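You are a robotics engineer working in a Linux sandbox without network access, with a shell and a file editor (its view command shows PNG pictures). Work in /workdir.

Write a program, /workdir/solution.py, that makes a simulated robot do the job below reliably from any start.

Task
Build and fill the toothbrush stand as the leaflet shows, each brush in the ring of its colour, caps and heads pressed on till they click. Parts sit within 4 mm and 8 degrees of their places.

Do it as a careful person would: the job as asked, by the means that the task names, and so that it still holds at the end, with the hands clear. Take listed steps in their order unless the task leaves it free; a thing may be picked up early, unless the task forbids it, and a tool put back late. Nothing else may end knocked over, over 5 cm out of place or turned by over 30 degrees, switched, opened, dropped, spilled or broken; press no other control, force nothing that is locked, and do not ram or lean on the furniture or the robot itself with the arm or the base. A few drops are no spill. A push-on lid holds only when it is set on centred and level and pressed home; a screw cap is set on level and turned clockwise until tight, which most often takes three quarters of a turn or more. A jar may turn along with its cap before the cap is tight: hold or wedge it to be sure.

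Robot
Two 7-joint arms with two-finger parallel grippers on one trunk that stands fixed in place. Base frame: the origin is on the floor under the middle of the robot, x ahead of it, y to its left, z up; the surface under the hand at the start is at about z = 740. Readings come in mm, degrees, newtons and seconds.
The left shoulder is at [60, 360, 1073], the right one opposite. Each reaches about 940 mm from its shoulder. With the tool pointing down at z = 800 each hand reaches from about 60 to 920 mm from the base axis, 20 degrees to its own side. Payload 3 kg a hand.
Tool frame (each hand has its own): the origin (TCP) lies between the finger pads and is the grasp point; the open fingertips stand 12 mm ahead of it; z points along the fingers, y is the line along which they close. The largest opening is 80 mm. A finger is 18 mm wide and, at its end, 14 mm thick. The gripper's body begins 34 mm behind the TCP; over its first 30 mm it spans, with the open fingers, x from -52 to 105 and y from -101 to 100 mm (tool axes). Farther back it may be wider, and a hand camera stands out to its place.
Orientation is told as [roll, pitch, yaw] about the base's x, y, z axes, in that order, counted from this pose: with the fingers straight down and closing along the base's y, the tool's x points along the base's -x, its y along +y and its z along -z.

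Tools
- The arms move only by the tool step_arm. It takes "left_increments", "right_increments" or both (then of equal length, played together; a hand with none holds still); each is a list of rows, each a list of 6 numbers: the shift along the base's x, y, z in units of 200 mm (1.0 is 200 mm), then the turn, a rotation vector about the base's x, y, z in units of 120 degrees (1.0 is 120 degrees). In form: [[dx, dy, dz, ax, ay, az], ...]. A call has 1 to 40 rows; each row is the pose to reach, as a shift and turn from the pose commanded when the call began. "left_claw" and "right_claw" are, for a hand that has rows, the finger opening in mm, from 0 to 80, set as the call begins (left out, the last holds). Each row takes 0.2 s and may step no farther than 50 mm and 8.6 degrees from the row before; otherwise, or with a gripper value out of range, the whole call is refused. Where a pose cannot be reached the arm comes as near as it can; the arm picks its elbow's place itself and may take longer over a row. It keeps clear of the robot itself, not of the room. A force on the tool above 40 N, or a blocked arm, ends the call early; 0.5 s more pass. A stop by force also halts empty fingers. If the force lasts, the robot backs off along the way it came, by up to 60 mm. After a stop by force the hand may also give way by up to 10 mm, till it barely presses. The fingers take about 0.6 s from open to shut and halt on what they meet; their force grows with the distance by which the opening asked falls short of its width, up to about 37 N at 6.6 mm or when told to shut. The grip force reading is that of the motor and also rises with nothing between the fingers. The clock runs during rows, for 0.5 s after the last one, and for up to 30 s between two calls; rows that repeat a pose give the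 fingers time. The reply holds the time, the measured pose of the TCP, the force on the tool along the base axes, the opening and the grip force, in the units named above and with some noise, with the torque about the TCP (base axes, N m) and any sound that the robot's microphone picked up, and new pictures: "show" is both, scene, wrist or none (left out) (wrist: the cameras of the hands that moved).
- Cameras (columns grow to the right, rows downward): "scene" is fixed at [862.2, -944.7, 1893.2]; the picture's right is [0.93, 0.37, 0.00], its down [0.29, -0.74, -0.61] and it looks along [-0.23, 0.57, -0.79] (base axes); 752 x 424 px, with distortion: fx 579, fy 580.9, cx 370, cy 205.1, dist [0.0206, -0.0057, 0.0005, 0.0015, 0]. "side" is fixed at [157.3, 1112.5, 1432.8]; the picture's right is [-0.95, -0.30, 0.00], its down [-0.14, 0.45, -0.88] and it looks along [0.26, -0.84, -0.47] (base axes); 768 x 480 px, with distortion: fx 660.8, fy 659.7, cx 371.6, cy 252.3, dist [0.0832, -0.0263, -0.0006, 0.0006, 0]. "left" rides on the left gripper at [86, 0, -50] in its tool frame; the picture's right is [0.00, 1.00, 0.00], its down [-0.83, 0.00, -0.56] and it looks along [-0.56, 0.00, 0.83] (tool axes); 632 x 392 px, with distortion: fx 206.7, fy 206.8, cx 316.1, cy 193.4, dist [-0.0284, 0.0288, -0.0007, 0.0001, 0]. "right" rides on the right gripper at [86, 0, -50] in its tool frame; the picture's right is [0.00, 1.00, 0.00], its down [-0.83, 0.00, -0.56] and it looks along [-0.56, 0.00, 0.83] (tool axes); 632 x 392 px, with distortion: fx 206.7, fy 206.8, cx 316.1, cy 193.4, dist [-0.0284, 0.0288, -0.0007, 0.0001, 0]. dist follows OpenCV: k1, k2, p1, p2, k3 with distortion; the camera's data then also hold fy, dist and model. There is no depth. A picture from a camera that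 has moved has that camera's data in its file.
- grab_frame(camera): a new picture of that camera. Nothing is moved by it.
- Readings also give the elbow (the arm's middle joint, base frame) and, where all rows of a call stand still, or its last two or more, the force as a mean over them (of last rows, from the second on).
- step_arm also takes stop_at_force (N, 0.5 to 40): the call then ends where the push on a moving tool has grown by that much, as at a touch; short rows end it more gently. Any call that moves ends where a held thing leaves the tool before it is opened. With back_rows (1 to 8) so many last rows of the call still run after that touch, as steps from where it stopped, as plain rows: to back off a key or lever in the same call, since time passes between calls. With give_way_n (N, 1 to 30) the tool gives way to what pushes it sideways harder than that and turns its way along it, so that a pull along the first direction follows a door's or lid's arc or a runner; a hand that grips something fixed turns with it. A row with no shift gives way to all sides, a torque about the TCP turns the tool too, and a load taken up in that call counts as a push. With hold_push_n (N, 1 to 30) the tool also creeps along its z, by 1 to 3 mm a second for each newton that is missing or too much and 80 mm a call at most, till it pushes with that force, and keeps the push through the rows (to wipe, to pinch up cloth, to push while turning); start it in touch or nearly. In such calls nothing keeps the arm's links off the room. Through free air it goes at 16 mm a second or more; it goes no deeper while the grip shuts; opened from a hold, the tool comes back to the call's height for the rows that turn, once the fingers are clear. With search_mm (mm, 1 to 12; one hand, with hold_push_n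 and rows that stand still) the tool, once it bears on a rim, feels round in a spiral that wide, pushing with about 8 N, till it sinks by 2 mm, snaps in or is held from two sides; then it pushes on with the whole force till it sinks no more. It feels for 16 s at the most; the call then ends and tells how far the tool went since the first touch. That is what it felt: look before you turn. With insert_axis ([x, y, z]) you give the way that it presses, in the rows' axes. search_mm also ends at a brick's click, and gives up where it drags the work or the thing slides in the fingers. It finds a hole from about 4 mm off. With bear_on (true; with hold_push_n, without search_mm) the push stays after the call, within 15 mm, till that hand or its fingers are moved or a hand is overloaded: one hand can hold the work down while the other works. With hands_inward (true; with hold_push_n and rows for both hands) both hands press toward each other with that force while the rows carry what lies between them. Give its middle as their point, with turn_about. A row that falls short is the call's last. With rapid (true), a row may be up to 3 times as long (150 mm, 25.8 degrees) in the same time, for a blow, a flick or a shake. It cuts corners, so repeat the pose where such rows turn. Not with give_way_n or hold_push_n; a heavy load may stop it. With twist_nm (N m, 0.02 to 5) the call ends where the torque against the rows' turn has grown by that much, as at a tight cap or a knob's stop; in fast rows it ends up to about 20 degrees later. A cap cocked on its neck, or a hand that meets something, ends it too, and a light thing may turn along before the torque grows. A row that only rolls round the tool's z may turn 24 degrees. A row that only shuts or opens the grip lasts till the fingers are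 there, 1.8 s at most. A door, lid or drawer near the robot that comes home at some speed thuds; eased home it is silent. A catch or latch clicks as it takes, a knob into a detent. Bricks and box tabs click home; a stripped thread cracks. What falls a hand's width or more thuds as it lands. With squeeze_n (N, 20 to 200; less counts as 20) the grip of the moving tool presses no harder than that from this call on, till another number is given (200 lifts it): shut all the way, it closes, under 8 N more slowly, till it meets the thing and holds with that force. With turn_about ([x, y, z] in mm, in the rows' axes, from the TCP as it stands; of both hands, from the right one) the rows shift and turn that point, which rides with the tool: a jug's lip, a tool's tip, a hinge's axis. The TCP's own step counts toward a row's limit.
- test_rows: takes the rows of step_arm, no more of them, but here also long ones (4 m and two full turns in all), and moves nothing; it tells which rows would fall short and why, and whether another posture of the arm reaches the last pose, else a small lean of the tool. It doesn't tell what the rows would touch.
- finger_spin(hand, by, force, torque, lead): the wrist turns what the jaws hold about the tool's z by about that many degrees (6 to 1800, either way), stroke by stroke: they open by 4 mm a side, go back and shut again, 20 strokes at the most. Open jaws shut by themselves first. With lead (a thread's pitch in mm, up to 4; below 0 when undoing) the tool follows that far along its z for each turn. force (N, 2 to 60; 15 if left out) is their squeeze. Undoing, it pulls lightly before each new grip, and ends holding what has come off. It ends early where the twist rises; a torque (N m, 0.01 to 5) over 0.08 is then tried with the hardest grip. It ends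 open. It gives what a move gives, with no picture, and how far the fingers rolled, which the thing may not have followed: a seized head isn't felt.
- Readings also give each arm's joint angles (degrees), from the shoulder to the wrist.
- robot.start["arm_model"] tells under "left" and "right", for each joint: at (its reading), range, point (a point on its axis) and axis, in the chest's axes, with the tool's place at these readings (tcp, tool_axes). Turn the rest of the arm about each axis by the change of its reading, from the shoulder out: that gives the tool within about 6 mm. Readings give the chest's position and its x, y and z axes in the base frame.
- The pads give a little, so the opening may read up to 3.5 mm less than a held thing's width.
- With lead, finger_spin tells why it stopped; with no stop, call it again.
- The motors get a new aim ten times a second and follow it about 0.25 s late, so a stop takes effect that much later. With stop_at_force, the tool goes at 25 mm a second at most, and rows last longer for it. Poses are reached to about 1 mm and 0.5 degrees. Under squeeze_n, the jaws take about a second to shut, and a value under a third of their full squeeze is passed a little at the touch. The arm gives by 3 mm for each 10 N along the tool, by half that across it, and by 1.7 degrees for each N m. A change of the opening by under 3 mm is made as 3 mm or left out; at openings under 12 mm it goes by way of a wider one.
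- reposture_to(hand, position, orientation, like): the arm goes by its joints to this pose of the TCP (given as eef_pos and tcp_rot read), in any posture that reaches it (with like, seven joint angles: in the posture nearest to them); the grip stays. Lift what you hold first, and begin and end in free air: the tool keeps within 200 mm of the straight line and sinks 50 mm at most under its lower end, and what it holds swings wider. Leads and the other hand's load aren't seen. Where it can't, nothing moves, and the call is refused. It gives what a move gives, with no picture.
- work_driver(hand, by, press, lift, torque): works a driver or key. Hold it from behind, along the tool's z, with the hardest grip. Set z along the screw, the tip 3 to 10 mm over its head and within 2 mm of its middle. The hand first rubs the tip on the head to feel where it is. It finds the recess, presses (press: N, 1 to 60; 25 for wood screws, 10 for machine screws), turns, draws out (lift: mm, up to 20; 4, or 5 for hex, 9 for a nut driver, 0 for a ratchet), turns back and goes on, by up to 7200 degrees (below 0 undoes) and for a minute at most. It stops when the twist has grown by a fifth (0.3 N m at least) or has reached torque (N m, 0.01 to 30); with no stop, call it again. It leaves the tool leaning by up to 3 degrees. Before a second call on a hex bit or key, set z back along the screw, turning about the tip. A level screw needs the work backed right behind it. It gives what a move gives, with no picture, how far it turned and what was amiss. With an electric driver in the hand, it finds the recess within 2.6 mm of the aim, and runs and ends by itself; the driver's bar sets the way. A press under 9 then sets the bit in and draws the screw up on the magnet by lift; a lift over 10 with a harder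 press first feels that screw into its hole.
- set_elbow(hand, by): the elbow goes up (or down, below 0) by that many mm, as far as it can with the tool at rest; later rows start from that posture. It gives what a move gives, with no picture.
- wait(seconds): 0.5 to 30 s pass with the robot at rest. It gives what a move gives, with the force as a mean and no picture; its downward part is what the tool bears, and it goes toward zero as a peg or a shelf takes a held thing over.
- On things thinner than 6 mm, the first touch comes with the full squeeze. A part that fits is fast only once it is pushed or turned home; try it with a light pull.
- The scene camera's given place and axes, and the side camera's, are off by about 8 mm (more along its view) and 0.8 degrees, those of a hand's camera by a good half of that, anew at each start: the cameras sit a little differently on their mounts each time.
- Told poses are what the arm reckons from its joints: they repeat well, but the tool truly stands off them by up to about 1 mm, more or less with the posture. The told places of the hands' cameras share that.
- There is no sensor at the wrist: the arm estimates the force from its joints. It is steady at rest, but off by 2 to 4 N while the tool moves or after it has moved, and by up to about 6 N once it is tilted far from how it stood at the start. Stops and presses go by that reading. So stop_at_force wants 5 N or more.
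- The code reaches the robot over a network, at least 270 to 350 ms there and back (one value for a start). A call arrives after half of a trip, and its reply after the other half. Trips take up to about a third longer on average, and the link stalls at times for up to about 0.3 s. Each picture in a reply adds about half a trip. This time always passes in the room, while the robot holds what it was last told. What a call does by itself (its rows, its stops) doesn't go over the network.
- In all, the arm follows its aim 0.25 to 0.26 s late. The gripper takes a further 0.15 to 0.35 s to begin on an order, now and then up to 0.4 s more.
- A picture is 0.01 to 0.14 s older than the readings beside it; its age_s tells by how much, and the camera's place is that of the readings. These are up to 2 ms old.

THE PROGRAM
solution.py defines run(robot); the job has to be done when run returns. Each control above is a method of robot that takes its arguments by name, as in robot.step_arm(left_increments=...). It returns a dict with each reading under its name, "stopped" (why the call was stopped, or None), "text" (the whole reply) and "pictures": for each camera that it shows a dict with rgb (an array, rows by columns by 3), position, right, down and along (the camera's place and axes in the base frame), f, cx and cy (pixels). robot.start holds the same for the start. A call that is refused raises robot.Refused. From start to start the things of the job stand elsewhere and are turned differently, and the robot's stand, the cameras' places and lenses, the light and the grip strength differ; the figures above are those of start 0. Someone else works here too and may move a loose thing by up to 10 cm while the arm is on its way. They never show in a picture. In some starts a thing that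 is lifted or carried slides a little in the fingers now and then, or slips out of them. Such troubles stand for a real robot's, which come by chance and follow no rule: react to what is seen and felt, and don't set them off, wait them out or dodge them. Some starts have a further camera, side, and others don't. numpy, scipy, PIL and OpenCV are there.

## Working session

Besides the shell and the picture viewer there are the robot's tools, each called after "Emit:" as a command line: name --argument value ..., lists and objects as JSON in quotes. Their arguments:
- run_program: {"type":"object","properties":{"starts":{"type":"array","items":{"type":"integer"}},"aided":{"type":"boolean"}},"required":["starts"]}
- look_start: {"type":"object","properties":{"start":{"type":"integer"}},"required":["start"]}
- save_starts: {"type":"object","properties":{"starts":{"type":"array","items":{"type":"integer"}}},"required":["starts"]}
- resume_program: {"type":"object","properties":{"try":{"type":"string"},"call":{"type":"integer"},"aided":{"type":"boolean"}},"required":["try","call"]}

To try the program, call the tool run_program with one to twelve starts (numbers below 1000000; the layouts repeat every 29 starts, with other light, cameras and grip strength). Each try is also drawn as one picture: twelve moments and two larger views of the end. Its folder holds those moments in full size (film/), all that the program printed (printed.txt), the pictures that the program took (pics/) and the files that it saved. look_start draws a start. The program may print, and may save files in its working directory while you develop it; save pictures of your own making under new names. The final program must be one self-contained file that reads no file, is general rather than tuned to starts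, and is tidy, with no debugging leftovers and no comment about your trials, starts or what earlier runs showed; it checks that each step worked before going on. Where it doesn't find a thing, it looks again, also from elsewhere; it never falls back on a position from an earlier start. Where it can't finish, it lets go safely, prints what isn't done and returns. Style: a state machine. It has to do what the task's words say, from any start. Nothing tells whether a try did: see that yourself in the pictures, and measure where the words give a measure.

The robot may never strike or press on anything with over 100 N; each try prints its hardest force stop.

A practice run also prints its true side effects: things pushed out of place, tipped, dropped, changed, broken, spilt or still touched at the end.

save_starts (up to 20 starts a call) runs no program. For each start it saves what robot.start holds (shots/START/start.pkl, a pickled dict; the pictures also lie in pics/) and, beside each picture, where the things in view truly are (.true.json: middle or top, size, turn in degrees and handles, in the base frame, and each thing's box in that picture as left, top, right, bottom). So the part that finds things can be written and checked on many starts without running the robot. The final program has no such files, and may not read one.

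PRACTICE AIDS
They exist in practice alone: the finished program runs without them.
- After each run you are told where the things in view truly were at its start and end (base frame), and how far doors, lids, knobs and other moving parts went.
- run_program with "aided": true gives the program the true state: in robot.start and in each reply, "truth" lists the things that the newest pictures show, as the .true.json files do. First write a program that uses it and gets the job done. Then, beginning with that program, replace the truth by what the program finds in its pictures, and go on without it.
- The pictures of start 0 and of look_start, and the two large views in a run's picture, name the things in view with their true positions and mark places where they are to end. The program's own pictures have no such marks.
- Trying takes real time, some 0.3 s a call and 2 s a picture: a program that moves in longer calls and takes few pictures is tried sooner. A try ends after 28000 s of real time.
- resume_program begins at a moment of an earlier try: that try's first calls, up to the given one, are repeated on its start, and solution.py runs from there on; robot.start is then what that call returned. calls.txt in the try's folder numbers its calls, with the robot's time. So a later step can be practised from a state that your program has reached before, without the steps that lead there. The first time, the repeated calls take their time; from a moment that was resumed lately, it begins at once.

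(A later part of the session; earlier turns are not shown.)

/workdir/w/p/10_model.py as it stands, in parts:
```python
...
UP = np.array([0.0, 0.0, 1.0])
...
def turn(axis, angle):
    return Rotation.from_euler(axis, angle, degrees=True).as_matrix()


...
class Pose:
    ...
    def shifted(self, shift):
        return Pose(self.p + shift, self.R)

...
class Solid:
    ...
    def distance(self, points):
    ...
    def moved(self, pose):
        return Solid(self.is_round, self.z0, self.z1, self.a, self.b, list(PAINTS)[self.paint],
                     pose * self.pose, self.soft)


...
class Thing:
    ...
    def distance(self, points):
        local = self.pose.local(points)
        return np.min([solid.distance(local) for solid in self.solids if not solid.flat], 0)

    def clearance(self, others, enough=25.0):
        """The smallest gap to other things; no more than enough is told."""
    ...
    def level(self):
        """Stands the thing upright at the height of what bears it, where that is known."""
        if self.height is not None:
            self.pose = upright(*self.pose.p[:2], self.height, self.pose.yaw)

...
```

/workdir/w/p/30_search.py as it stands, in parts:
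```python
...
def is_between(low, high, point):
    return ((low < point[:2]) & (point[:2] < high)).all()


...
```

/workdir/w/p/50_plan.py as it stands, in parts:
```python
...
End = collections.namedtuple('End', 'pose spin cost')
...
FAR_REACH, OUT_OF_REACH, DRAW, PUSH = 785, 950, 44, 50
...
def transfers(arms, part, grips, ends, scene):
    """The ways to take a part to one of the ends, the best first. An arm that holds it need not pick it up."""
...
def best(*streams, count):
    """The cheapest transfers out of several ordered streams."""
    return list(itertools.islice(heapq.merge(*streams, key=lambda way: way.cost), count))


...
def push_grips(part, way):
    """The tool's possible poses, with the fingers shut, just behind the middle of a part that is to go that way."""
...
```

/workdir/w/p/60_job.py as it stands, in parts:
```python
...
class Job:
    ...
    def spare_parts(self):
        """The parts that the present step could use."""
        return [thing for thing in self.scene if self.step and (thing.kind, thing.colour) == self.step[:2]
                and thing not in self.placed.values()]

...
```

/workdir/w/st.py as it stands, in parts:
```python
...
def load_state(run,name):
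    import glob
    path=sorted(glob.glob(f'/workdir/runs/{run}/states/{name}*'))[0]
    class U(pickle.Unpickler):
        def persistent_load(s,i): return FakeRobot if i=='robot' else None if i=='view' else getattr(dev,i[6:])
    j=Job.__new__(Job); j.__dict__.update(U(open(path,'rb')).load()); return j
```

```bash
cd /workdir/w; cat p/10_model.py; cat t23.py; cat st.py; cat tail.py
```

```text
"""Builds the toothbrush stand and fills it, guided by the two hand cameras.

Every part has a model made of convex solids. The same models serve to find the parts
in the pictures, to fit their poses to the pictures' edges and to keep the hands clear.
Lengths are in mm, angles in degrees, forces in N.
"""
import collections
import contextlib
import copy
import functools
import heapq
import itertools
import math

import cv2
import numpy as np
from scipy.spatial.transform import Rotation

TABLE = 740.0
UP = np.array([0.0, 0.0, 1.0])


# ----------------------------------------------------------------------------- geometry

def turn(axis, angle):
    return Rotation.from_euler(axis, angle, degrees=True).as_matrix()


def from_vector(vector):
    return Rotation.from_rotvec(vector, degrees=True).as_matrix()


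def to_vector(matrix):
    return Rotation.from_matrix(matrix).as_rotvec(degrees=True)


def wrap(angle, period=360.0):
    return (angle + period / 2) % period - period / 2


def length(vector):
    return np.linalg.norm(vector, axis=-1)


def unit(vector):
    return vector / np.maximum(length(vector), 1e-9)[..., None]


def grid(*axes):
    return np.stack(np.meshgrid(*axes, indexing='ij'), -1).reshape(-1, len(axes))


def spaced(low, high, step):
    """The middles of equal steps of at most that length from low to high."""
    count = max(1, int(np.ceil((high - low) / step)))
    return low + (np.arange(count) + 0.5) * (high - low) / count


class Pose:
    def __init__(self, p=(0, 0, 0), R=np.eye(3)):
        self.p, self.R = np.array(p, float), np.array(R, float)

    def __mul__(self, other):
        return Pose(self.apply(other.p), self.R @ other.R)

    def inverse(self):
        return Pose(-self.R.T @ self.p, self.R.T)

    def apply(self, points):
        return np.asarray(points, float) @ self.R.T + self.p

    def local(self, points):
        return (np.asarray(points, float) - self.p) @ self.R

    def shifted(self, shift):
        return Pose(self.p + shift, self.R)

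    def raised(self, height):
        return self.shifted(UP * height)

    @property
    def yaw(self):
        return np.degrees(np.arctan2(self.R[1, 0] - self.R[0, 1], self.R[0, 0] + self.R[1, 1]))

    @property
    def lean(self):
        return np.degrees(np.arccos(np.clip(self.R[2, 2], -1, 1)))


def upright(x, y, z, yaw=0.0):
    return Pose((x, y, z), turn('z', yaw))


# ------------------------------------------------------------------------------- models

PAINTS = {
    'table': (93, 110, 130), 'wood': (132, 107, 74), 'hole': (67, 51, 32), 'white': (162, 162, 162),
    'grey': (103, 108, 116), 'dark': (38, 41, 45), 'steel': (112, 113, 116), 'yellow': (160, 135, 35),
    'teal': (38, 114, 118), 'pink': (132, 72, 98), 'green': (48, 102, 65), 'blue': (36, 64, 118),
    'orange': (140, 84, 30), 'pale': (135, 143, 152), 'sand': (132, 72, 98), 'unknown': (90, 90, 90)}
PAINT = {name: index for index, name in enumerate(PAINTS)}
RGB = np.array(list(PAINTS.values()), float)
# Paints whose look cannot be relied on, and paints that differ little from each other in shade.
VAGUE = tuple(PAINT[name] for name in ('unknown', 'steel', 'hole', 'sand'))
PALE = tuple(PAINT[name] for name in ('table', 'white', 'pale'))
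COLOURS = ('pink', 'green', 'blue', 'orange')


class Solid:
    """A convex piece along its own z: a cone frustum with end radii a and b, or a box
    with half sides a and b. soft tells how far rounding draws in the edges at its two ends."""

    def __init__(self, is_round, z0, z1, a, b, paint, pose, soft):
        self.is_round, self.z0, self.z1, self.a, self.b, self.soft = is_round, z0, z1, a, b, soft
        self.paint, self.pose, self.flat = PAINT[paint], pose, z1 - z0 < 0.2
        if is_round:
            angle = np.arange(24) * np.pi / 12
            slope = (a - b) / (z1 - z0)
            sides = np.c_[np.cos(angle), np.sin(angle), np.full(24, slope)]
            limits = np.full(24, a * np.cos(np.pi / 24) + slope * z0)
        else:
            sides, limits = np.array([[1, 0, 0], [-1, 0, 0], [0, 1, 0], [0, -1, 0]]), [a, a, b, b]
        normals = np.vstack([UP, -UP, sides])
        self.normals = unit(normals) @ pose.R.T
        self.limits = np.r_[z1, -z0, limits] / length(normals) + self.normals @ pose.p
        self.centre = pose.apply((0, 0, (z0 + z1) / 2))
        self.radius = np.hypot(max(a, b) if is_round else np.hypot(a, b), (z1 - z0) / 2)

    def entry(self, eye, rays):
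        """How far each ray runs to the solid (infinite if it misses), and the face it meets."""
        rate = rays @ self.normals.T
        reach = (self.limits - self.normals @ eye) / np.where(np.abs(rate) < 1e-9, 1e-9, rate)
        inward = np.where(rate <= -1e-9, reach, -np.inf)
        near, far = inward.max(1), np.where(rate > -1e-9, reach, np.inf).min(1)
        return np.where((near < far) & (near > 0), near, np.inf), self.normals[inward.argmax(1)]

    def distance(self, points):
        x, y, z = self.pose.local(points).T
        height = np.maximum(z - self.z1, self.z0 - z)
        if self.is_round:
            gaps = np.c_[np.hypot(x, y) - np.interp(z, [self.z0, self.z1], [self.a, self.b]), height]
        else:
            gaps = np.c_[np.abs(x) - self.a, np.abs(y) - self.b, height]
        return length(np.maximum(gaps, 0)) + np.minimum(gaps.max(1), 0)

    def creases(self):
        """Points on the solid's edges, the edges' directions, and the shifts that rounding gives them."""
        step = np.clip(self.radius / 6, 1.5, 6)
        ends = [(self.z1, self.b, self.soft[1], -1)] + ([] if self.flat else [(self.z0, self.a, self.soft[0], 1)])
        rows = []
        for z, radius, soft, inward in ends:
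            if self.is_round:
                for angle in spaced(0, 2 * np.pi, min(step, 2.5) / radius):
                    c, s = np.cos(angle), np.sin(angle)
                    rows.append((radius * c, radius * s, z, -s, c, 0, -soft * c, -soft * s, soft * inward))
                continue
            for side in (-1, 1):
                rows += [(x, side * self.b, z, 1, 0, 0, 0, -soft * side, soft * inward)
                         for x in spaced(1 - self.a, self.a - 1, min(step, self.a / 4))]
                rows += [(side * self.a, y, z, 0, 1, 0, -soft * side, 0, soft * inward)
                         for y in spaced(1 - self.b, self.b - 1, min(step, self.b / 4))]
        if not self.is_round and self.z1 - self.z0 > 5:
            rows += [(x * self.a, y * self.b, z, 0, 0, 1, -x * self.soft[1], -y * self.soft[1], 0)
                     for x, y, z in grid([-1, 1], [-1, 1], spaced(self.z0 + 1, self.z1 - 1, step))]
        points, ways, shifts = np.split(np.array(rows, float), 3, 1)
        return self.pose.apply(points), ways @ self.pose.R.T, shifts @ self.pose.R.T

    def outline(self, eye):
        """The creases and, of a round solid, the two lines of its silhouette as seen from eye."""
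        points, ways, shifts = ([part] for part in self.creases)
        x, y, z = self.pose.local(eye)
        slope = (self.b - self.a) / (self.z1 - self.z0)
        ratio = (self.a + slope * (z - self.z0)) / max(np.hypot(x, y), 1e-6)
        if self.is_round and not self.flat and abs(ratio) < 0.95:
            heights = spaced(self.z0, self.z1, 2.0)
            for side in (-1, 1):
                angle = np.arctan2(y, x) + side * np.arccos(ratio)
                out = np.array([np.cos(angle), np.sin(angle), 0])
                radii = self.a + slope * (heights - self.z0)
                points.append(self.pose.apply(radii[:, None] * out + heights[:, None] * UP))
                ways.append(np.tile(self.pose.R @ unit(out * slope + UP), (len(heights), 1)))
                shifts.append(np.zeros((len(heights), 3)))
        return np.vstack(points), np.vstack(ways), np.vstack(shifts)

    def moved(self, pose):
        return Solid(self.is_round, self.z0, self.z1, self.a, self.b, list(PAINTS)[self.paint],
                     pose * self.pose, self.soft)


def rod(z0, z1, r0, r1, paint, x=0.0, y=0.0, R=np.eye(3), z=0.0, soft=(0, 0)):
    return Solid(True, z0, z1, r0, r1, paint, Pose((x, y, z), R), soft)


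def box(z0, z1, half_x, half_y, paint, x=0.0, y=0.0, R=np.eye(3), z=0.0, soft=(0, 0)):
    return Solid(False, z0, z1, half_x, half_y, paint, Pose((x, y, z), R), soft)


def disc(z, radius, paint, x=0.0, y=0.0):
    return rod(z, z + 0.05, radius, radius, paint, x, y)


RINGS = dict(zip(COLOURS, (-78.0, -26.0, 26.0, 78.0)))
RESTS_ON = {'shelf': 'board', 'cap': 'board', 'handle': 'shelf', 'head': 'handle'}
TO_FRONT = turn('x', 90)


def model(kind, colour='white'):
    """The solids of a thing, in its own frame: the origin under its middle, its front towards -y."""
    if kind == 'base':
        return ([box(0, 18, 140, 72, 'wood'), disc(18, 16, 'hole', -28, -36), disc(18, 12.5, 'hole', 28, -36)]
                + [disc(18, 13.5, 'hole', x, 40) for x in RINGS.values()]
                + [box(18, 18.05, 6, 22.9, 'hole', x, 40) for x in (-122, 122)]
                + [rod(18, 27.8, 23.6, 21.7, 'grey', x, -36, soft=(0, 0.7)) for x in (-96, 96)])
    if kind == 'shelf':
        return ([box(0, 10, 136, 22, 'wood', soft=(0.1, 0.1))] + [disc(10, 4.6, 'hole', x) for x in (-122, 122)]
                + [disc(10.2, 19, ring, x) for ring, x in RINGS.items()]
                + [disc(10.25, 13.7, 'hole', x) for x in RINGS.values()])
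    if kind == 'handle':
        return [rod(0, 14.2, 12.6, 12.6, 'white', soft=(0.6, 0)), rod(14.2, 92.1, 12.7, 12.8, colour),
                rod(92.1, 103.8, 12.8, 11.8, 'white'), rod(103.8, 112.5, 11.8, 8.2, 'white'),
                rod(112.5, 128, 2.3, 2.3, 'steel'), rod(11, 12.9, 4.55, 4.55, 'white', z=82.3, R=TO_FRONT)]
    if kind == 'head':
        tufts = [rod(3.5, 10, 1.15, 1.15, colour, 4.4 * np.cos(angle), z=57.5 + 4.4 * np.sin(angle), R=TO_FRONT)
                 for angle in np.radians(range(36, 360, 72))]
        return [rod(0, 17.4, 7.35, 7.6, colour, soft=(0.15, 0)), rod(17.4, 30.5, 7.6, 4.2, 'white'),
                rod(30.5, 54, 4.2, 3.5, 'white'), rod(-1.4, 3.5, 6.5, 6.5, 'white', z=57.4, R=TO_FRONT),
                rod(3.5, 9.9, 4.2, 4.2, 'pale', z=57.5, R=TO_FRONT)] + tufts
    return {
        'board': lambda: [box(0, 58, 5, 22, 'wood', soft=(0.2, 0.2)), rod(58, 78, 4.1, 4.1, 'steel', soft=(0, 0.4))],
        'cap': lambda: [rod(0, 14, 9.6, 10.1, 'white', soft=(0.3, 0.45)), disc(-0.05, 4.3, 'grey')],
        'cup': lambda: [rod(0, 70, 26.5, 22.4, 'white', soft=(-0.3, 0.55))],
        'timer': lambda: [rod(0, 16.1, 11.8, 11.8, 'yellow', soft=(0.7, 0)), disc(16.1, 11.8, 'unknown'),
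                          rod(16.1, 22.8, 8.3, 8.3, 'sand'), rod(22.8, 28.6, 8.3, 5.7, 'sand'),
                          rod(56.9, 68, 11.8, 11.8, 'yellow', soft=(0, 0.2))],
        'dispenser': lambda: [rod(0, 78, 15.1, 15.1, 'pale', soft=(0.4, 0)),
                              rod(78, 97.7, 15, 14.4, 'teal', soft=(0, 0.45))],
        'holder': lambda: [box(0, 17, 55, 34, 'dark')],
        'rack': lambda: [box(0, 6, 99.5, 44, 'dark'), box(6, 25, 99.5, 22, 'dark', 0, 22)],
        'rest': lambda: [box(0, 6.2, 119, 25, 'dark')] + [box(6.2, 17, 5, 25, 'dark', x) for x in (-52, 52)],
        'leaflet': lambda: [box(0, 330, 210, 1, 'white', R=turn('x', -30))],
    }[kind]()


class Thing:
    def __init__(self, kind, pose, colour='white', solids=None):
        self.kind, self.colour, self.pose, self.height = kind, colour, pose, pose.p[2]
        self.solids = solids or model(kind, colour)
        self.middle = np.mean([solid.centre for solid in self.solids], 0)
        self.radius = max(length(solid.centre - self.middle) + solid.radius for solid in self.solids)
        self.group, self.origin = [self], None

    def __str__(self):
        return self.kind if self.colour == 'white' else f'{self.colour} {self.kind}'

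    @property
    def centre(self):
        return self.pose.apply(self.middle)

    def skeleton(self):
        return np.vstack([solid.creases[0] for solid in self.solids if not solid.flat])

    @property
    def points(self):
        return self.pose.apply(self.skeleton)

    def distance(self, points):
        local = self.pose.local(points)
        return np.min([solid.distance(local) for solid in self.solids if not solid.flat], 0)

    def clearance(self, others, enough=25.0):
        """The smallest gap to other things; no more than enough is told."""
        own = self.points
        low, high, least = own.min(0) - enough, own.max(0) + enough, enough
        for other in others:
            if other is self or length(other.centre - self.centre) > other.radius + self.radius + enough:
                continue
            theirs = other.points
            near = theirs[((theirs > low) & (theirs < high)).all(1)]
            mine = own[((own > theirs.min(0) - enough) & (own < theirs.max(0) + enough)).all(1)]
            for thing, points in ((self, near), (other, mine)):
                if len(points):
                    least = min(least, thing.distance(points).min())
        return least

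    def level(self):
        """Stands the thing upright at the height of what bears it, where that is known."""
        if self.height is not None:
            self.pose = upright(*self.pose.p[:2], self.height, self.pose.yaw)

    def join(self, group):
        """Leaves the things it stood with and stands with these from now on."""
        self.group.remove(self)
        self.group = group
        group.append(self)

    def carry_to(self, pose):
        """Moves the thing together with those it stands with."""
        change = pose * self.pose.inverse()
        for member in self.group:
            member.pose = change * member.pose


def within(eye, rays, centre, radius):
    """Which of the rays (unit vectors) pass through that ball."""
    offset = centre - eye
    return rays @ offset > np.sqrt(max(offset @ offset - radius ** 2, 0)) if length(offset) > radius \
        else np.ones(len(rays), bool)


def cast(things, eye, rays):
    """What each ray meets first: its distance, paint, surface normal and the thing's index."""
    depth = np.where(rays[:, 2] < -1e-3, (TABLE - 0.01 - eye[2]) / np.minimum(rays[:, 2], -1e-3), 1e5)
    paint, owner = np.full(len(rays), PAINT['table']), np.full(len(rays), -1)
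    normal = np.tile(UP, (len(rays), 1))
    for index, thing in enumerate(things):
        near = np.flatnonzero(within(eye, rays, thing.centre, thing.radius))
        origin, ways = thing.pose.local(eye), rays[near] @ thing.pose.R
        for solid in thing.solids if len(near) else ():
            some = within(origin, ways, solid.centre, solid.radius)
            if some.any():
                reach, face = solid.entry(origin, ways[some])
                first = reach < depth[near[some]]
                hit = near[some][first]
                depth[hit], paint[hit], owner[hit] = reach[first], solid.paint, index
                normal[hit] = face[first] @ thing.pose.R.T
    return depth, paint, normal, owner
from st import *
for a in sys.argv[1:]:
    j=load_state(*a.split(':')); t0=time.time()
    for t in j.base.group: t.level()
    for i,W in enumerate(ways_to_seat(j.arms,j.spare_parts(),j.seat(),j.obstacles,j.table)):
        if W: break
    W=sorted(W,key=lambda w:w.cost)
    print(a,'lot',i,len(W),'%.0fs'%(time.time()-t0),j.step)
    for w in W[:4]:
        a=w.part.pose*w.grip.pose; b=w.end.pose*w.grip.pose
        print('  ',w.part,w.arm.name,'%.1f'%w.cost,w.end.spin,w.end.pose.p,'yaw %.0f lean %.0f'%(w.end.pose.yaw,w.end.pose.lean),'grip',w.grip.pose.p,w.opening,'h%.0f/%.0f > /%.0f'%(heading(a),180-a.lean,180-b.lean),'spare %.0f %.0f'%(w.arm.posture(a).spare,w.arm.posture(b).spare),np.round(hand_gaps(a,w.opening,[t for t in j.obstacles if t is not w.part]),1))
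from dev import *
import dev, geo
class FakeRobot:
    Refused=Exception
def load_state(run,name):
    import glob
    path=sorted(glob.glob(f'/workdir/runs/{run}/states/{name}*'))[0]
    class U(pickle.Unpickler):
        def persistent_load(s,i): return FakeRobot if i=='robot' else None if i=='view' else getattr(dev,i[6:])
    j=Job.__new__(Job); j.__dict__.update(U(open(path,'rb')).load()); return j


# ======================= development wrapper
import pickle as _pk, time as _tm, traceback as _tb
np.set_printoptions(suppress=True, linewidth=200, precision=1)
_LOG = []; _G = dict(n=0, t=0, job=None, truth=[], views=[])
def _log(*a):
    with open('log.txt', 'a') as f: print(*a, file=f)
def _ps(P): return f'{P.p} y{P.yaw:.1f} l{P.lean:.1f}'
def _snap(j):
    return [(t.kind, t.colour, t.pose.p.copy(), t.pose.R.copy()) for t in j.scene]
_call = Arm.call
def _c(self, poses, look=False, claw=None, **o):
    goal = poses[-1]
    try: r = _call(self, poses, look, claw, **o)
    except Slipped:
        _log('   SLIPPED', self.pose.p, self.opening, self.stopped); raise
    _log(f"   #{_G['n']} t{r['t']:.0f} {self.name[0]} n{len(poses)} {self.pose.p} h{heading(self.pose):.0f}/{180-self.pose.lean:.0f} e{self.pose.p-goal.p} {length(to_vector(self.pose.R@goal.R.T)):.1f} F{r[self.name+'_wrist_force']} w{self.opening} q3:{self.joints[2]:.0f}",
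         o or '', r.get('heard') or '', (self.stopped or '')[15:(260 if 'search_mm' in o else 75)], 'LOOK' if look else '')
    if look:
        v = r['view']; v.n = _G['n']; v.rec = dict(n=_G['n'], hand=self.name, pic={k: x for k, x in r['pictures'][self.name].items() if k != 'rgb'}, p=self.pose.p, R=self.pose.R, w=self.opening, state=_G.get('state'), truth=r.get('truth'),
            mount=self.lens.mount.copy(), hue=self.lens.hue, scene=_snap(_G['job']), q=r[self.name + '_joint angles'], load=[(t.kind, t.colour, t.pose.p.copy(), t.pose.R.copy()) for t in v.load])
        _G['views'].append(v.rec)
    return r
Arm.call = _c
_cf = Arm.can_follow
def _cf2(self, goals):
    r = _cf(self, goals)
    if not r: _log('   cannot follow', self.name, goals[-1].p, round(heading(goals[-1])), _G['last'].get('text', '')[:300].replace('\n', ' | '))
    return r
Arm.can_follow = _cf2
_adjust = adjust
def adjust(views, freedoms, scene, *a, **k):
    old = {t: t.pose for t in freedoms}
    _adjust(views, freedoms, scene, *a, **k)
    if k.get('calibrate'): _log('  calib', [(x.name, np.round(x.lens.mount, 2).tolist()) for x in _G['job'].arms])
    elif not _G.get('quiet'):
        for t in freedoms:
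            q = quality(views, t, scene); ax = views[-1].tool.R
            _log(f'  fit {t} v{len(views)} d(tool){np.round((t.pose.p-old[t].p)@ax,2).tolist()} r{to_vector(t.pose.R@old[t].R.T)@ax} -> {_ps(t.pose)} q{q[0]:.2f}/{q[1]} c{coverage(views,t,scene):.2f}')
_search = search
def search(views, thing, *a, **k):
    q = _G.get('quiet'); _G['quiet'] = True; t0 = _tm.process_time()
    try: r = _search(views, thing, *a, **k)
    finally: _G['quiet'] = q
    _log(f'  search {thing} {r[0]:.2f} {_ps(r[1])} {_tm.process_time()-t0:.1f}s'); return r
def _quiet(f, tell):
    def g(*a, **k):
        q = _G.get('quiet'); _G['quiet'] = True; t0 = _tm.process_time()
        try: r = f(*a, **k)
        finally: _G['quiet'] = q
        tell(r, *a); return r
    return g
def _tell_shift(r, views, *a):
    if r:
        l = views[-1].load[0].pose; ax = stance(heading(views[-1].tool)); _log(f'  SHIFT {(r.p-l.p)@ax} r{to_vector(r.R@l.R.T)@ax}'); print(f"shift #{_G['n']} {views[-1].load[0].kind}", end='; ')
shifted_in_hand = _quiet(shifted_in_hand, _tell_shift)
locate = _quiet(locate, lambda r, v, t, *a: _log(f'  locate {t} {r[0]:.2f} {_ps(r[1])}'))
orient = _quiet(orient, lambda r, v, t, S: _log(f'  orient {t} {_ps(t.pose)} centre {t.centre} axis {np.round(t.pose.R[:,2],2).tolist()} b{belief(v,t,S):.2f}'))
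_STATES = [n for n, f in vars(Job).items() if callable(f) and n not in ('run', '__init__') and f.__code__.co_firstlineno >= Job.survey.__code__.co_firstlineno and f.__code__.co_argcount == 1]
def _wrap(name, f):
    def g(self):
        _G['state'] = name
        extra = ''
        if name == 'approach': w = self.way; extra = f'{w.part} {w.arm.name} cost {w.cost:.1f} spin {w.end.spin} end {w.end.pose.p} tilt {180-(w.part.pose*w.grip.pose).lean:.0f}>{180-(w.end.pose*w.grip.pose).lean:.0f}'
        if name in ('press', 'release', 'missed', 'lower'): extra = f'height {self.height():.1f} err(tool) {(self.part.pose.p-self.target().p)@stance(heading(self.arm.pose))} heard {self.arm.heard_click}'
        if name in ('find', 'examine'): extra = f'{self.lost[0]} {_ps(self.lost[0].pose)}'
        if name == 'insert': extra = f'target {_ps(self.target())}'
        _log(f"== {name} #{_G['n']} {self.step and (self.step.kind, self.step.colour, self.step.place[0])} {extra}")
        if name in ('missed', 'find', 'scan', 'slipped', 'back_off', 'give_up', 'set_down') or (name == 'plan' and self.tries): print(name, f"#{_G['n']}", self.step and self.step.kind, extra[:12], end='; ')
        if name in ('plan', 'find', 'slipped', 'inspect', 'carry'): _save(self, name)
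        return f(self)
    g.__name__ = name
    return g
def _save(j, name):
    import io, os
    class P(_pk.Pickler):
        def persistent_id(s, o):
            if o is j.robot: return 'robot'
            if isinstance(o, View): return 'view'
            if isinstance(o, type) and o.__name__ in globals() and o.__module__ == Job.__module__: return 'class:' + o.__name__
    os.makedirs('states', exist_ok=True)
    with open(f"states/{_G['n']:04d}_{name}.pkl", 'wb') as f: P(f).dump(vars(j))
def _load(path, robot):
    class U(_pk.Unpickler):
        def persistent_load(s, i): return robot if i == 'robot' else None if i == 'view' else globals()[i[6:]]
    return U(open(path, 'rb')).load()
for _n in _STATES: setattr(Job, _n, _wrap(_n, getattr(Job, _n)))
class _Robot:
    def __init__(s, r): s._r = r
    def __getattr__(s, k):
        f = getattr(s._r, k)
        if k in ('start', 'Refused'): return f
        def g(**kw):
            _G['n'] += 1
            try: _G['last'] = r = f(**kw)
            except s._r.Refused as e: _log('   REFUSED', k, e); raise
            return r
        return g
def run(robot):
    t0 = _tm.process_time(); robot = _Robot(robot)
    if RESUME:
        j = Job.__new__(Job); j.__dict__.update(_load(RESUME, robot)); j.views = []
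        _G['n'] = int(RESUME.split('/')[-1][:4]); j.survey = getattr(j, RESUME.split('/')[-1][5:-4])
        for a in j.arms: a.read(robot.start)
    else: j = Job(robot)
    _G['job'] = j
    try: j.run()
    except Exception: _log(_tb.format_exc()); print(_tb.format_exc()[-600:])
    finally:
        _pk.dump(_G['views'], open('views.pkl', 'wb')); print(f"| placed {len(j.placed)} calls {_G['n']} cpu {_tm.process_time()-t0:.0f}")
```

```bash
cd /workdir/w; cat p/40_arm.py; cat f.sh; cat ed.py; cat x_stop.py
```

```text
# --------------------------------------------------------------------------------- arms

FINGERS_DOWN = np.diag([-1.0, 1.0, -1.0])
FINGER_TIP, FINGER_HALF_WIDTH = 12.4, 9.0
CAMERA_PLACE, CAMERA_WAY = np.array([86.0, 0.0, -50.0]), np.array([-0.56, 0.0, 0.83])
UPPER_ARM, FOREARM, FOREARM_BEND, WRIST_OFFSET, WRIST_BACK = 326.6, 392.8, 12.1, 88.0, 207.0
MOST_SLANT, CLEARANCE = 64, 20
Posture = collections.namedtuple('Posture', 'spare inner twist bend roll heading')


class Slipped(Exception):
    """The held part has left the fingers."""


class Blocked(Exception):
    """The arm did not get where it was sent."""


def stance(yaw, tilt=0.0, skew=0.0):
    """The tool's axes: heading yaw, tilted about its closing line (camera up) and skewed across it."""
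    return turn('z', yaw) @ turn('y', tilt) @ turn('x', skew) @ FINGERS_DOWN


def heading(tool):
    return np.degrees(np.arctan2(-tool.R[0, 1], tool.R[1, 1]))


@functools.cache
def hand_body():
    return Thing('hand', Pose(), solids=[
        box(-50, -34, 23, 101, 'grey'), box(-100, -50, 31, 101, 'grey'), box(-82, -46, 11, 16, 'dark', -41),
        box(-12, 12, 12, 12, 'dark', 97, z=-67, R=turn('y', -34)),
        box(-30, 30, 6, 6, 'dark', 58, z=-84, R=turn('y', 67)),
        box(-113, -100, 45, 45, 'grey'), rod(-310, -113, 90, 90, 'grey')])


@functools.cache
def hand_fingers(opening):
    half = opening / 2
    return Thing('fingers', Pose(), solids=[solid for side in (-1, 1) for solid in (
        box(-7, FINGER_TIP, FINGER_HALF_WIDTH, 7, 'dark', y=side * (half + 7)),
        box(-10, 10, FINGER_HALF_WIDTH, 3.6, 'grey', y=side * (half + 16.7), z=-14.5, R=turn('x', side * 34)),
        box(-34, -22, 10, 7.5, 'grey', y=side * (half + 18.7)))])


def hand_gaps(tool, opening, things):
    """How far the hand's body and its fingers stay from the things and the table."""
    gaps = []
    for piece in (hand_body(), hand_fingers(round(opening))):
        piece.pose = tool
        gaps.append(min(piece.clearance(things), piece.points[:, 2].min() - TABLE))
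    return gaps


class Arm:
    def __init__(self, robot, name):
        self.robot, self.name, self.side = robot, name, 1 if name == 'left' else -1
        joints = robot.start['arm_model'][name]
        chest = Pose(robot.start['chest position'], np.transpose(robot.start['chest axes']))
        self.shoulder = chest.apply(joints['point'][1])
        self.roll_range = sorted(np.multiply(joints['range'][6], -np.sign(joints['axis'][0][2])))
        self.lens, self.part, self.in_hand, self.held_width, self.heard_click = Lens(), None, None, 0.0, False
        self.home = Pose((540, self.side * 740, 1060), stance(self.side * 30))
        self.read(robot.start)
        self.aim, self.first_joints = self.pose, list(map(float, self.joints))

    def read(self, reply):
        angles = reply[f'{self.name}_tcp_rot']
        self.pose = Pose(reply[f'{self.name}_eef_pos'], turn('xyz', angles) @ FINGERS_DOWN)
        self.opening, self.stopped = reply[f'{self.name}_width'], reply.get('stopped')
        self.joints = reply[f'{self.name}_joint angles']
        self.heard_click |= 'snap' in str(reply.get('heard'))
        if self.part:
            self.part.pose = self.pose * self.in_hand

    def hold(self, part):
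        self.part, self.in_hand, self.held_width = part, self.pose.inverse() * part.pose, self.opening
        self.heard_click, part.origin = False, part.pose

    def posture(self, tool):
        """How the arm holds a pose with its elbow up: the reach to spare, the wrist's distance from the
        shoulder in plan, the three wrist joints' angles, and the tool's heading counted on from the last."""
        along = tool.R[:, 2]
        flange = tool.p - WRIST_BACK * along - self.shoulder
        forearm = flange
        for _ in range(3):
            crank = forearm - (forearm @ along) * along
            crank /= math.hypot(*crank) + 1e-9
            x, y, z = flange - WRIST_OFFSET * crank
            span, bearing = math.hypot(x, y, z), math.atan2(y, x)
            closing = min(1.0, (span ** 2 + FOREARM ** 2 - UPPER_ARM ** 2) / (2 * span * FOREARM))
            pitch = math.acos(closing) - math.asin(z / span) + math.radians(FOREARM_BEND)
            ahead = math.cos(pitch)
            forearm = np.array([ahead * math.cos(bearing), ahead * math.sin(bearing), -math.sin(pitch)])
        sideways = np.array([-math.sin(bearing), math.cos(bearing), 0])
        twist, bend = np.degrees(np.arccos(np.clip([np.linalg.det([crank, along, sideways]), forearm @ along], -1, 1)))
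        middle = sum(self.roll_range) / 2
        roll = wrap(math.degrees(math.atan2(*-(crank @ tool.R)[1::-1])) - middle) + middle
        counted = math.degrees(bearing) + roll
        counted += wrap(heading(tool) - counted)
        return Posture(UPPER_ARM + FOREARM - span, math.hypot(x, y), twist, bend, roll, counted)

    def strain(self, tool):
        """A cost for how near a pose, and the way up from it, come to the arm's limits and to the other arm."""
        low, high = self.posture(tool), self.posture(tool.raised(120))
        spare, folded = sorted((low.spare, high.spare))
        roll_spare = min(low.roll - self.roll_range[0], self.roll_range[1] - low.roll)
        if spare < 5 or folded > 490 or roll_spare < 9 or low.inner < 130 or low.twist > 125 or low.bend < 10:
            return np.inf
        apart = length((tool.apply((0, 0, -WRIST_BACK)) - self.shoulder * (1, -1, 1))[:2])
        return max(0, 45 - spare) / 12 + max(0, folded - 460) / 15 + max(0, 25 - roll_spare) / 10 \
            + max(0, 60 - roll_spare) * max(0, 420 - low.inner) / 1200 \
            + max(0, 235 - low.inner) / 30 + max(0, 250 - apart) / 25 \
            + max(0, low.twist - 70) / 20 + max(0, 25 - low.bend) / 8 + max(0, 145 - tool.lean) / 10

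    def between(self, start, goal, step, angle):
        """Poses from start to goal, turning the way that the last joint allows."""
        swing = self.posture(goal).heading - self.posture(start).heading
        if abs(wrap(swing)) < 8:
            swing = wrap(swing)
        rest = to_vector(turn('z', -swing) @ goal.R @ start.R.T)
        count = max(1, int(np.ceil(max(length(goal.p - start.p) / step, np.hypot(swing, length(rest)) / angle))))
        shift = goal.p - start.p
        return [Pose(start.p + share * shift, turn('z', share * swing) @ from_vector(share * rest) @ start.R)
                for share in np.arange(1, count + 1) / count]

    def through(self, goals, step, angle):
        return [self.between(start, goal, step, angle) for start, goal in zip([self.pose] + goals, goals)]

    def rows(self, poses):
        """Poses as rows of step_arm; the turns are counted on beyond half a circle."""
        rows, last = [], np.zeros(3)
        for pose in poses:
            vector = to_vector(pose.R @ self.pose.R.T)
            last = min((vector, vector - 360 * unit(vector)), key=lambda option: length(option - last))
            rows.append([*map(float, (pose.p - self.pose.p) / 200), *map(float, last / 120)])
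        return rows

    def can_follow(self, goals):
        """Asks the robot whether the tool can go through these poses in turn."""
        poses = sum(self.through(goals, 400, 60), [])
        try:
            reply = self.robot.test_rows(**{f'{self.name}_increments': self.rows(poses)})
        except self.robot.Refused:
            return True
        return not any('fall short' in key and value for key, value in reply.items())

    def call(self, poses, look=False, claw=None, **options):
        """One call of step_arm. Gives its reply, with a View under 'view' if asked to look."""
        if claw is not None:
            options[f'{self.name}_claw'] = float(claw)
        reply = dict(self.robot.step_arm(**{f'{self.name}_increments': self.rows(poses)}, **options,
                                         show='wrist' if look else 'none'))
        self.read(reply)
        self.aim = self.pose if self.stopped else poses[-1]
        if self.part and (self.opening < 0.5 * self.held_width or 'left the tool' in (self.stopped or '')):
            self.part = None
            raise Slipped
        if look:
            reply['view'] = View(reply['pictures'][self.name], self.pose, self.opening, self.lens, self.part)
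        return reply

    def move(self, *goals, step=None, look=False, claw=None):
        """Goes through free air by way of these poses. Gives a View from the last if asked."""
        legs = self.through(list(goals), step or (32 if self.part else 46), 7.8)
        poses = [pose for leg in legs for pose in leg + leg[-1:]][:None if look else -1]
        while poses:
            turned = np.cumsum([length(to_vector(b.R @ a.R.T)) for a, b in zip([self.pose] + poses, poses)])
            count = min(40, int((turned < 170).sum()))
            reply = self.call(poses[:count], look and count >= len(poses), claw)
            if self.stopped or length(self.pose.p - self.aim.p) > 12:
                self.aim = self.pose
                raise Blocked
            poses = self.between(self.pose, poses[count], 46, 7.8) + poses[count + 1:] if poses[count:] else []
            claw = None
        return reply.get('view')

    def feel(self, goal, force, step):
        """Goes towards a pose in short steps and stops at a touch. A push that it does not feel is taken back."""
        while True:
            poses = self.between(self.pose, goal, step, 2.0)
            self.call(poses[:40], stop_at_force=force)
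            if self.stopped or len(poses) <= 40 or length(self.pose.p - self.aim.p) > 4:
                break
        if length(self.aim.p - self.pose.p) > 1.5:
            self.call([self.pose.shifted(self.pose.p - self.aim.p)])
            self.aim = self.pose

    def grip(self, opening, look=False):
        if opening > self.opening:
            self.part = None
        return self.call([self.pose] * 2, look, opening).get('view')

    def raise_elbow(self):
        """Brings the elbow back up if it has swung out to the side."""
        if abs(self.joints[2]) > 35:
            self.read(self.robot.set_elbow(hand=self.name, by=300))
            self.aim = self.pose

    @property
    def is_twisted(self):
        return abs(self.joints[2]) > 65

    def untwist(self):
        """At its home, brings the arm back to the kind of posture that it began with."""
        self.raise_elbow()
        if self.is_twisted:
            with contextlib.suppress(self.robot.Refused):
                self.read(self.robot.reposture_to(hand=self.name, position=self.home.p.tolist(), like=self.first_joints,
                                                  orientation=[0.0, 0.0, float(heading(self.home))]))
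                self.aim = self.pose

    def look(self):
        return self.call([self.pose], look=True)['view']

    def corner(self, tool, depth):
        """The pose itself or, if it is out of reach, one up to depth lower and one nearer that are not."""
        def reachable(way, limit):
            poses = [tool.shifted(way * distance) for distance in np.arange(0, limit, 5)]
            return next((pose for pose in poses if self.posture(pose).spare > 4), tool.shifted(way * limit))

        if self.posture(tool).spare > 4:
            return [tool]
        return [reachable(-UP, depth), reachable(unit((self.shoulder - tool.p) * (1, 1, 0)), 100)]

    def route(self, goal, things, opening=None):
        """Up, across and down to a pose: as low as keeps the hand and its load clear of the things."""
        others = [thing for thing in things if thing is not self.part]
        opening, best = max(self.opening, opening or 0), (-np.inf, None)
        for pull, height in itertools.product((0, 120), np.arange(min(self.pose.p[2], goal.p[2]), 1130, 20)):
            rises = [(pose, max(0, height - pose.p[2])) for pose in (self.pose, goal)]
            start, end = (self.corner(pose.raised(rise), rise) for pose, rise in rises)
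            way = start + [pose.raised(rise).shifted((-pull, 0, 0)) for pose, rise in rises if pull] + end[::-1]
            least = np.inf
            for tool in (tool for a, b in zip(way, way[1:]) for tool in [a] + self.between(a, b, 25, 12)):
                least = min(least, self.gap(tool, opening, others))
                if least < best[0]:
                    break
            if least > best[0]:
                best = least, way + [goal]
            if least > CLEARANCE:
                break
        way = [self.pose] + (self.late_rise(*best[1][:2], others) + best[1][1:] if self.part else best[1])
        return [b for a, b in zip(way, way[1:]) if b is goal or length(b.p - a.p) + length(to_vector(b.R @ a.R.T)) > 1]

    def way_out(self, things):
        """A pose nearby, straight up or else to a side, from which the arm can get home."""
        others, twin = [thing for thing in things if thing is not self.part], copy.copy(self)
        options = [self.corner(self.pose.shifted((x, self.side * y, 40)), 0)[-1]
                   for x, y in ((0, 0), (100, 0), (0, 100), (100, 100), (-100, 0), (0, -100))]
        for twin.pose in options:
            gaps = (self.gap(tool, self.opening, others) for tool in self.between(self.pose, twin.pose, 10, 12))
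            if twin.pose is options[0] or min(gaps) > 8:
                if self.can_follow([twin.pose] + twin.route(self.home, things)):
                    return twin.pose
        return options[0]

    def late_rise(self, start, end, things):
        """The first poses of a way across from start to end, lowered while nothing is under the load."""
        line, best = [start] + self.between(start, end, 25, 12), (0, [start])
        for drop in np.arange(20, start.p[2] - self.pose.p[2], 20):
            clear = list(itertools.takewhile(
                lambda tool: self.gap(tool.raised(-drop), self.opening, things) > CLEARANCE, line))
            if len(clear) > 3 and drop * (len(clear) - 2) > best[0]:
                best = drop * (len(clear) - 2), [start.raised(-drop), clear[-2].raised(-drop), clear[-2]]
        return best[1]

    def gap(self, tool, opening, things):
        """How far the hand and its load would stay from the things and the table."""
        gaps = hand_gaps(tool, opening, things)
        if self.part:
            load = copy.copy(self.part)
            load.pose = tool * self.in_hand
            gaps += [load.clearance(things), load.points[:, 2].min() - TABLE]
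        return min(gaps)

    def viewpoints(self, point, distance, best_tilt, things):
        """Free poses from which the camera has a point in the middle of its picture, the easiest first."""
        found = []
        for yaw, tilt in itertools.product(range(-180, 180, 20), (20, 5, -12)):
            axes = stance(yaw, tilt)
            tool = Pose(point - axes @ (CAMERA_PLACE + distance * CAMERA_WAY), axes)
            cost = self.strain(tool) + abs(tilt - best_tilt) / (30 if best_tilt > 0 else 12)
            if cost < 4 and self.gap(tool, 80, things) > CLEARANCE:
                found.append((cost + abs(self.posture(tool).heading - self.posture(self.pose).heading) / 300, tool))
        return [tool for _, tool in sorted(found, key=lambda entry: entry[0])]
f () 
{ 
    awk -v a="$2" -v b="$3" '{ if (match($0,/#[0-9]+/)) n=substr($0,RSTART+1,RLENGTH-1)+0; if (n>=a && n<=b) print }' runs/$1/log.txt | cut -c1-${4:-200}
}
def sub(f,a,b):
    f='/workdir/w/p/'+f.removesuffix('.py')+'.py'; s=open(f).read(); assert s.count(a)==1,(f,s.count(a),a); open(f,'w').write(s.replace(a,b))
def method(f,name,text):
    import re
    f='/workdir/w/p/'+f.removesuffix('.py')+'.py'; s=open(f).read()
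    m=re.search(r'^( *)def '+name+r'\(.*?(?=^\1(?:def |@|class |# ---)|^(?:def |class |@|# ---|[A-Z_]+ ?[=,])|\Z)',s,re.S|re.M); assert m,name
    old=m.group(0); tail=old[len(old.rstrip('\n')):]
    open(f,'w').write(s[:m.start()]+text.strip('\n')+tail+s[m.end():])

# ======================= experiment: end at the n-th plan
_plan = Job.plan
def plan(self):
    _G['plans'] = _G.get('plans', 0) + 1
    if _G['plans'] >= NPLAN: _save(self, 'plan'); return None
    return _plan(self)
Job.plan = plan
NPLAN = 5
```

```bash
cd /workdir/w; cp -r p p_old10; head -30 dev.py; cat > t50.py <<'E'
from st import *
for a in sys.argv[1:]:
    j=load_state(*a.split(':')); t0=time.time()
    for t in j.base.group: t.level()
    for part in j.spare_parts():
        scene=j.obstacles; table=j.table
        others=[t for t in scene if t is not part]; moved=copy.copy(part)
        def room(shift):
            moved.pose = part.pose.shifted(shift)
            return np.array([moved.clearance(others), min(thing.distance([moved.centre + 50 * UP])[0] for thing in others)])
        present=room(0)
        print(a,part,part.pose.p,part.centre,'lean %.0f yaw %.0f'%(part.pose.lean,part.pose.yaw),'present',present,'table',table.low,table.high)
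        print([(str(t),round(part.clearance([t]),1)) for t in others if part.clearance([t])<25])
        for ang in range(0,360,20):
            way=turn('z',ang)[:,0]
            rooms=np.array([room(way*d) for d in np.linspace(5,PUSH,6)])
            gain=(rooms[-1]-present).sum()
            ok=gain>10 and rooms[:,0].min()>min(0,present[0])-1.5
            s=''
            if ok:
                g=push_grips(part,way); s='grips %d'%len(g)
                W=best(transfers(j.arms,part,g,[End(moved.pose,None,0)],scene),count=5); s+=' ways %s'%[round(w.cost,1) for w in W]
            print('  ',ang,rooms[:,0],'gain %.0f'%gain,is_between(table.low+50,table.high-50,moved.centre),s)
E
python3 t50.py 039_start511:0144_plan 039_start513:0291_plan 035_start443:0106_plan
```

```text
import glob, pickle, sys, time
for _f in sorted(glob.glob('/workdir/w/p/*.py')): exec(compile(open(_f).read(),_f,'exec'))
np.set_printoptions(suppress=True,linewidth=200,precision=2)
def rpy(r): return Rotation.from_euler('xyz',r,degrees=True).as_matrix()@np.diag([-1.,1,-1])
def lenses(M=None):
    L={h:Lens() for h in('left','right')}
    for h in M or (): L[h].mount=M[h].copy()
    return L
def mkview(d,mounts): return View(d['pic'],Pose(d['pos'],rpy(d['rot'])),d.get('w',80),mounts[d['hand']])
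KN={'bamboo base':'base','brush shelf':'shelf','pin cap':'cap','rinsing cup':'cup','sand timer':'timer','side board':'board','toothpaste dispenser':'dispenser'}
def from_truth(T,fixtures=True):
    S=[]
    for t in T:
        n=t['name']; col='white'
        if n in KN: k=KN[n]
        else: col,_,k=n.split()
        S.append(Thing(k,upright(t['centre'][0],t['centre'][1],t['foot_top_z'][0],t['yaw']),col))
    if fixtures:
        B=[t for t in S if t.kind=='board']
        if len(B)==2: S.append(Thing('holder',upright(*(B[0].pose.p+B[1].pose.p)[:2]/2,740,B[0].pose.yaw)))
        for t in [t for t in S if t.kind=='shelf']: S.append(Thing('rest',upright(*t.pose.p[:2],740,t.pose.yaw)))
        H={t.colour:t for t in S if t.kind=='handle'}
        if len(H)==4:
            d=H['blue'].pose.p-H['green'].pose.p; yaw=np.degrees(np.arctan2(d[1],d[0])); c=np.mean([t.pose.p for t in H.values()],0)
            P=upright(c[0],c[1],740,yaw)*Pose((0,-20,0)); S=[t for t in S if t.kind!='head']; S.append(Thing('rack',P))
            for x,col in zip((-75,-25,25,75),('blue','pink','orange','green')): S.append(Thing('head',P*Pose((x,-29,6)),col))
    return S
def overlay(view,things,scene,f=3,crop=None,gain=1.25):
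    im=np.clip(view.image*gain*(0.6+0.4*view.usable[...,None]),0,255).astype(np.uint8)
    im=cv2.resize(im,None,fx=f,fy=f,interpolation=cv2.INTER_CUBIC)
039_start511:0144_plan shelf [690.74 308.08 750.59] [686.26 308.   759.23] lean 27 yaw -89 present [-4.99 54.38] table [ 370. -595.] [1090.  800.]
[('rest', np.float64(-5.0))]
   0 [-5.   -4.71 -4.98 -4.98 -4.69 -5.  ] gain -1 True 
   20 [-5.   -4.94 -4.44 -4.68 -4.91 -4.99] gain 5 True 
   40 [-4.93 -4.96 -4.5  -4.74 -4.93 -4.96] gain 9 True 
   60 [-4.82 -4.98 -4.91 -4.92 -4.63 -4.52] gain 9 True 
   80 [-4.71 -4.86 -4.97 -4.61 -4.95 -4.62] gain 7 True 
   100 [-4.63 -4.76 -4.69 -4.04 -3.39 -2.74] gain 9 True 
   120 [-4.87 -3.21 -1.2   0.81  2.81  4.9 ] gain 25 True grips 140 ways [np.float64(2.5), np.float64(2.5), np.float64(2.5), np.float64(2.5), np.float64(2.5)]
   140 [-4.6  -1.47  1.66  4.83  4.1  -2.06] gain 19 True grips 144 ways [np.float64(2.7), np.float64(2.7), np.float64(2.9), np.float64(2.9), np.float64(3.0)]
   160 [-4.19 -0.32  3.55  5.25 -2.41 -7.4 ] gain 13 True 
   180 [-4.04  0.11  4.26  3.29 -3.77 -7.36] gain 16 True 
   200 [-4.16 -0.24  3.68  5.03 -2.64 -7.28] gain 18 True 
   220 [-4.55 -1.33  1.9   5.21  3.37 -2.59] gain 17 True grips 144 ways [np.float64(1.6), np.float64(1.7), np.float64(1.7), np.float64(1.8), np.float64(1.9)]
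   240 [-4.94 -3.02 -0.88  1.26  3.4   5.74] gain 20 True grips 141 ways [np.float64(1.4), np.float64(1.5), np.float64(1.5), np.float64(1.6), np.float64(1.6)]
   260 [-4.55 -4.98 -4.31 -3.52 -2.73 -1.88] gain 9 True 
   280 [-4.79 -4.95 -4.84 -5.   -4.74 -4.96] gain 4 True 
   300 [-4.84 -4.91 -4.95 -4.88 -4.92 -4.96] gain 2 True 
   320 [-4.87 -4.96 -4.52 -4.95 -4.99 -4.43] gain -1 True 
   340 [-4.97 -4.99 -4.47 -4.5  -4.68 -4.87] gain -2 True 
039_start513:0291_plan blue head [786.2   46.11 765.45] [758.15   7.3  763.92] lean 91 yaw -114 present [-0.64 51.38] table [ 420. -695.] [1140.  700.]
[('base', np.float64(-0.6))]
   0 [-0.64 -0.64 -0.64 -0.64 -0.53  1.22] gain 7 True 
   20 [-0.64 -0.64 -0.64 -0.64 -0.64  0.47] gain 6 True 
   40 [-0.64 -0.64 -0.64 -0.64 -0.64 -0.64] gain 5 True 
   60 [-0.64 -0.64 -0.64 -0.64 -0.64 -0.64] gain 0 True 
   80 [-0.64 -0.64 -0.64 -4.19 -4.9  -4.86] gain -6 True 
   100 [-0.64 -0.64 -0.64 -4.68 -4.32 -4.32] gain -21 True 
   120 [-0.64 -0.64 -0.64 -1.29 -4.32 -4.78] gain -36 True 
   140 [-0.64 -0.64 -0.64 -0.64 -0.64 -0.64] gain -43 True 
   160 [-0.64 -0.64 -0.64 -0.64 -0.64 -0.64] gain -49 True 
   180 [-0.64 -0.64 -0.64 -0.64 -0.64 -0.64] gain -49 True 
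   200 [-0.64 -0.64 -0.64 -0.64 -0.64 -0.64] gain -43 True 
   220 [-0.64 -0.64 -0.64 -0.64 -0.64 -0.64] gain -32 True 
   240 [-0.64 -0.64 -0.64 -0.64 -0.64 -0.64] gain -17 True 
   260 [-0.64 -0.64 -0.64 -0.64 -0.64 -0.64] gain 0 True 
   280 [-0.64 -0.64 -0.64 -0.64 -0.64 -0.64] gain 5 True 
   300 [-0.64 -0.64 -0.64 -0.64 -0.64 -0.64] gain 5 True 
   320 [-0.64 -0.64 -0.64 -0.64 -0.64  0.47] gain 6 True 
   340 [-0.64 -0.64 -0.64 -0.64 -0.44  1.34] gain 8 True 
035_start443:0106_plan shelf [719.32 186.84 750.42] [714.86 185.73 759.  ] lean 28 yaw -76 present [ 0.04 63.04] table [ 420. -745.] [1135.  645.]
[('rest', np.float64(0.0)), ('holder', np.float64(2.5))]
   0 [-2.25 -4.86 -4.93 -4.97 -4.56 -4.99] gain -5 True 
   20 [-2.31 -4.7  -4.87 -4.6  -4.97 -4.6 ] gain -5 True 
   40 [-2.08 -4.75 -4.89 -4.9  -4.98 -4.86] gain -5 True 
   60 [-1.6  -4.55 -4.69 -4.88 -4.77 -4.91] gain -11 True 
   80 [-0.92 -2.65 -4.38 -4.87 -4.85 -4.94] gain -13 True 
   100 [-0.13 -0.42 -0.72 -1.01 -1.31 -1.6 ] gain -9 True 
   120 [ 0.69 -0.96 -3.15 -4.73 -6.31 -8.15] gain -17 True 
   140 [-0.28 -3.81 -8.16 -8.16 -8.16 -8.16] gain -19 True 
   160 [-1.1  -6.92 -8.16 -8.16 -8.16 -8.16] gain -19 True 
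   180 [-1.43 -8.17 -8.17 -8.16 -8.16 -8.89] gain -20 True 
   200 [-1.76 -8.17 -8.17 -8.17 -8.17 -8.89] gain -20 True 
   220 [-1.3  -8.17 -8.17 -8.17 -8.17 -8.18] gain -25 True 
   240 [-0.76 -5.91 -8.17 -8.17 -8.18 -8.18] gain -30 True 
   260 [ 0.51 -2.19 -5.25 -8.18 -8.18 -8.18] gain -22 True 
   280 [ 0.2   0.5   0.79  0.32 -0.23 -0.78] gain 1 True 
   300 [-0.61 -1.79 -2.96 -4.13 -4.97 -4.76] gain 12 True 
   320 [-1.35 -3.85 -4.89 -4.8  -4.56 -4.79] gain 6 True 
   340 [-1.92 -5.   -4.92 -4.75 -4.57 -4.65] gain -1 True 
```

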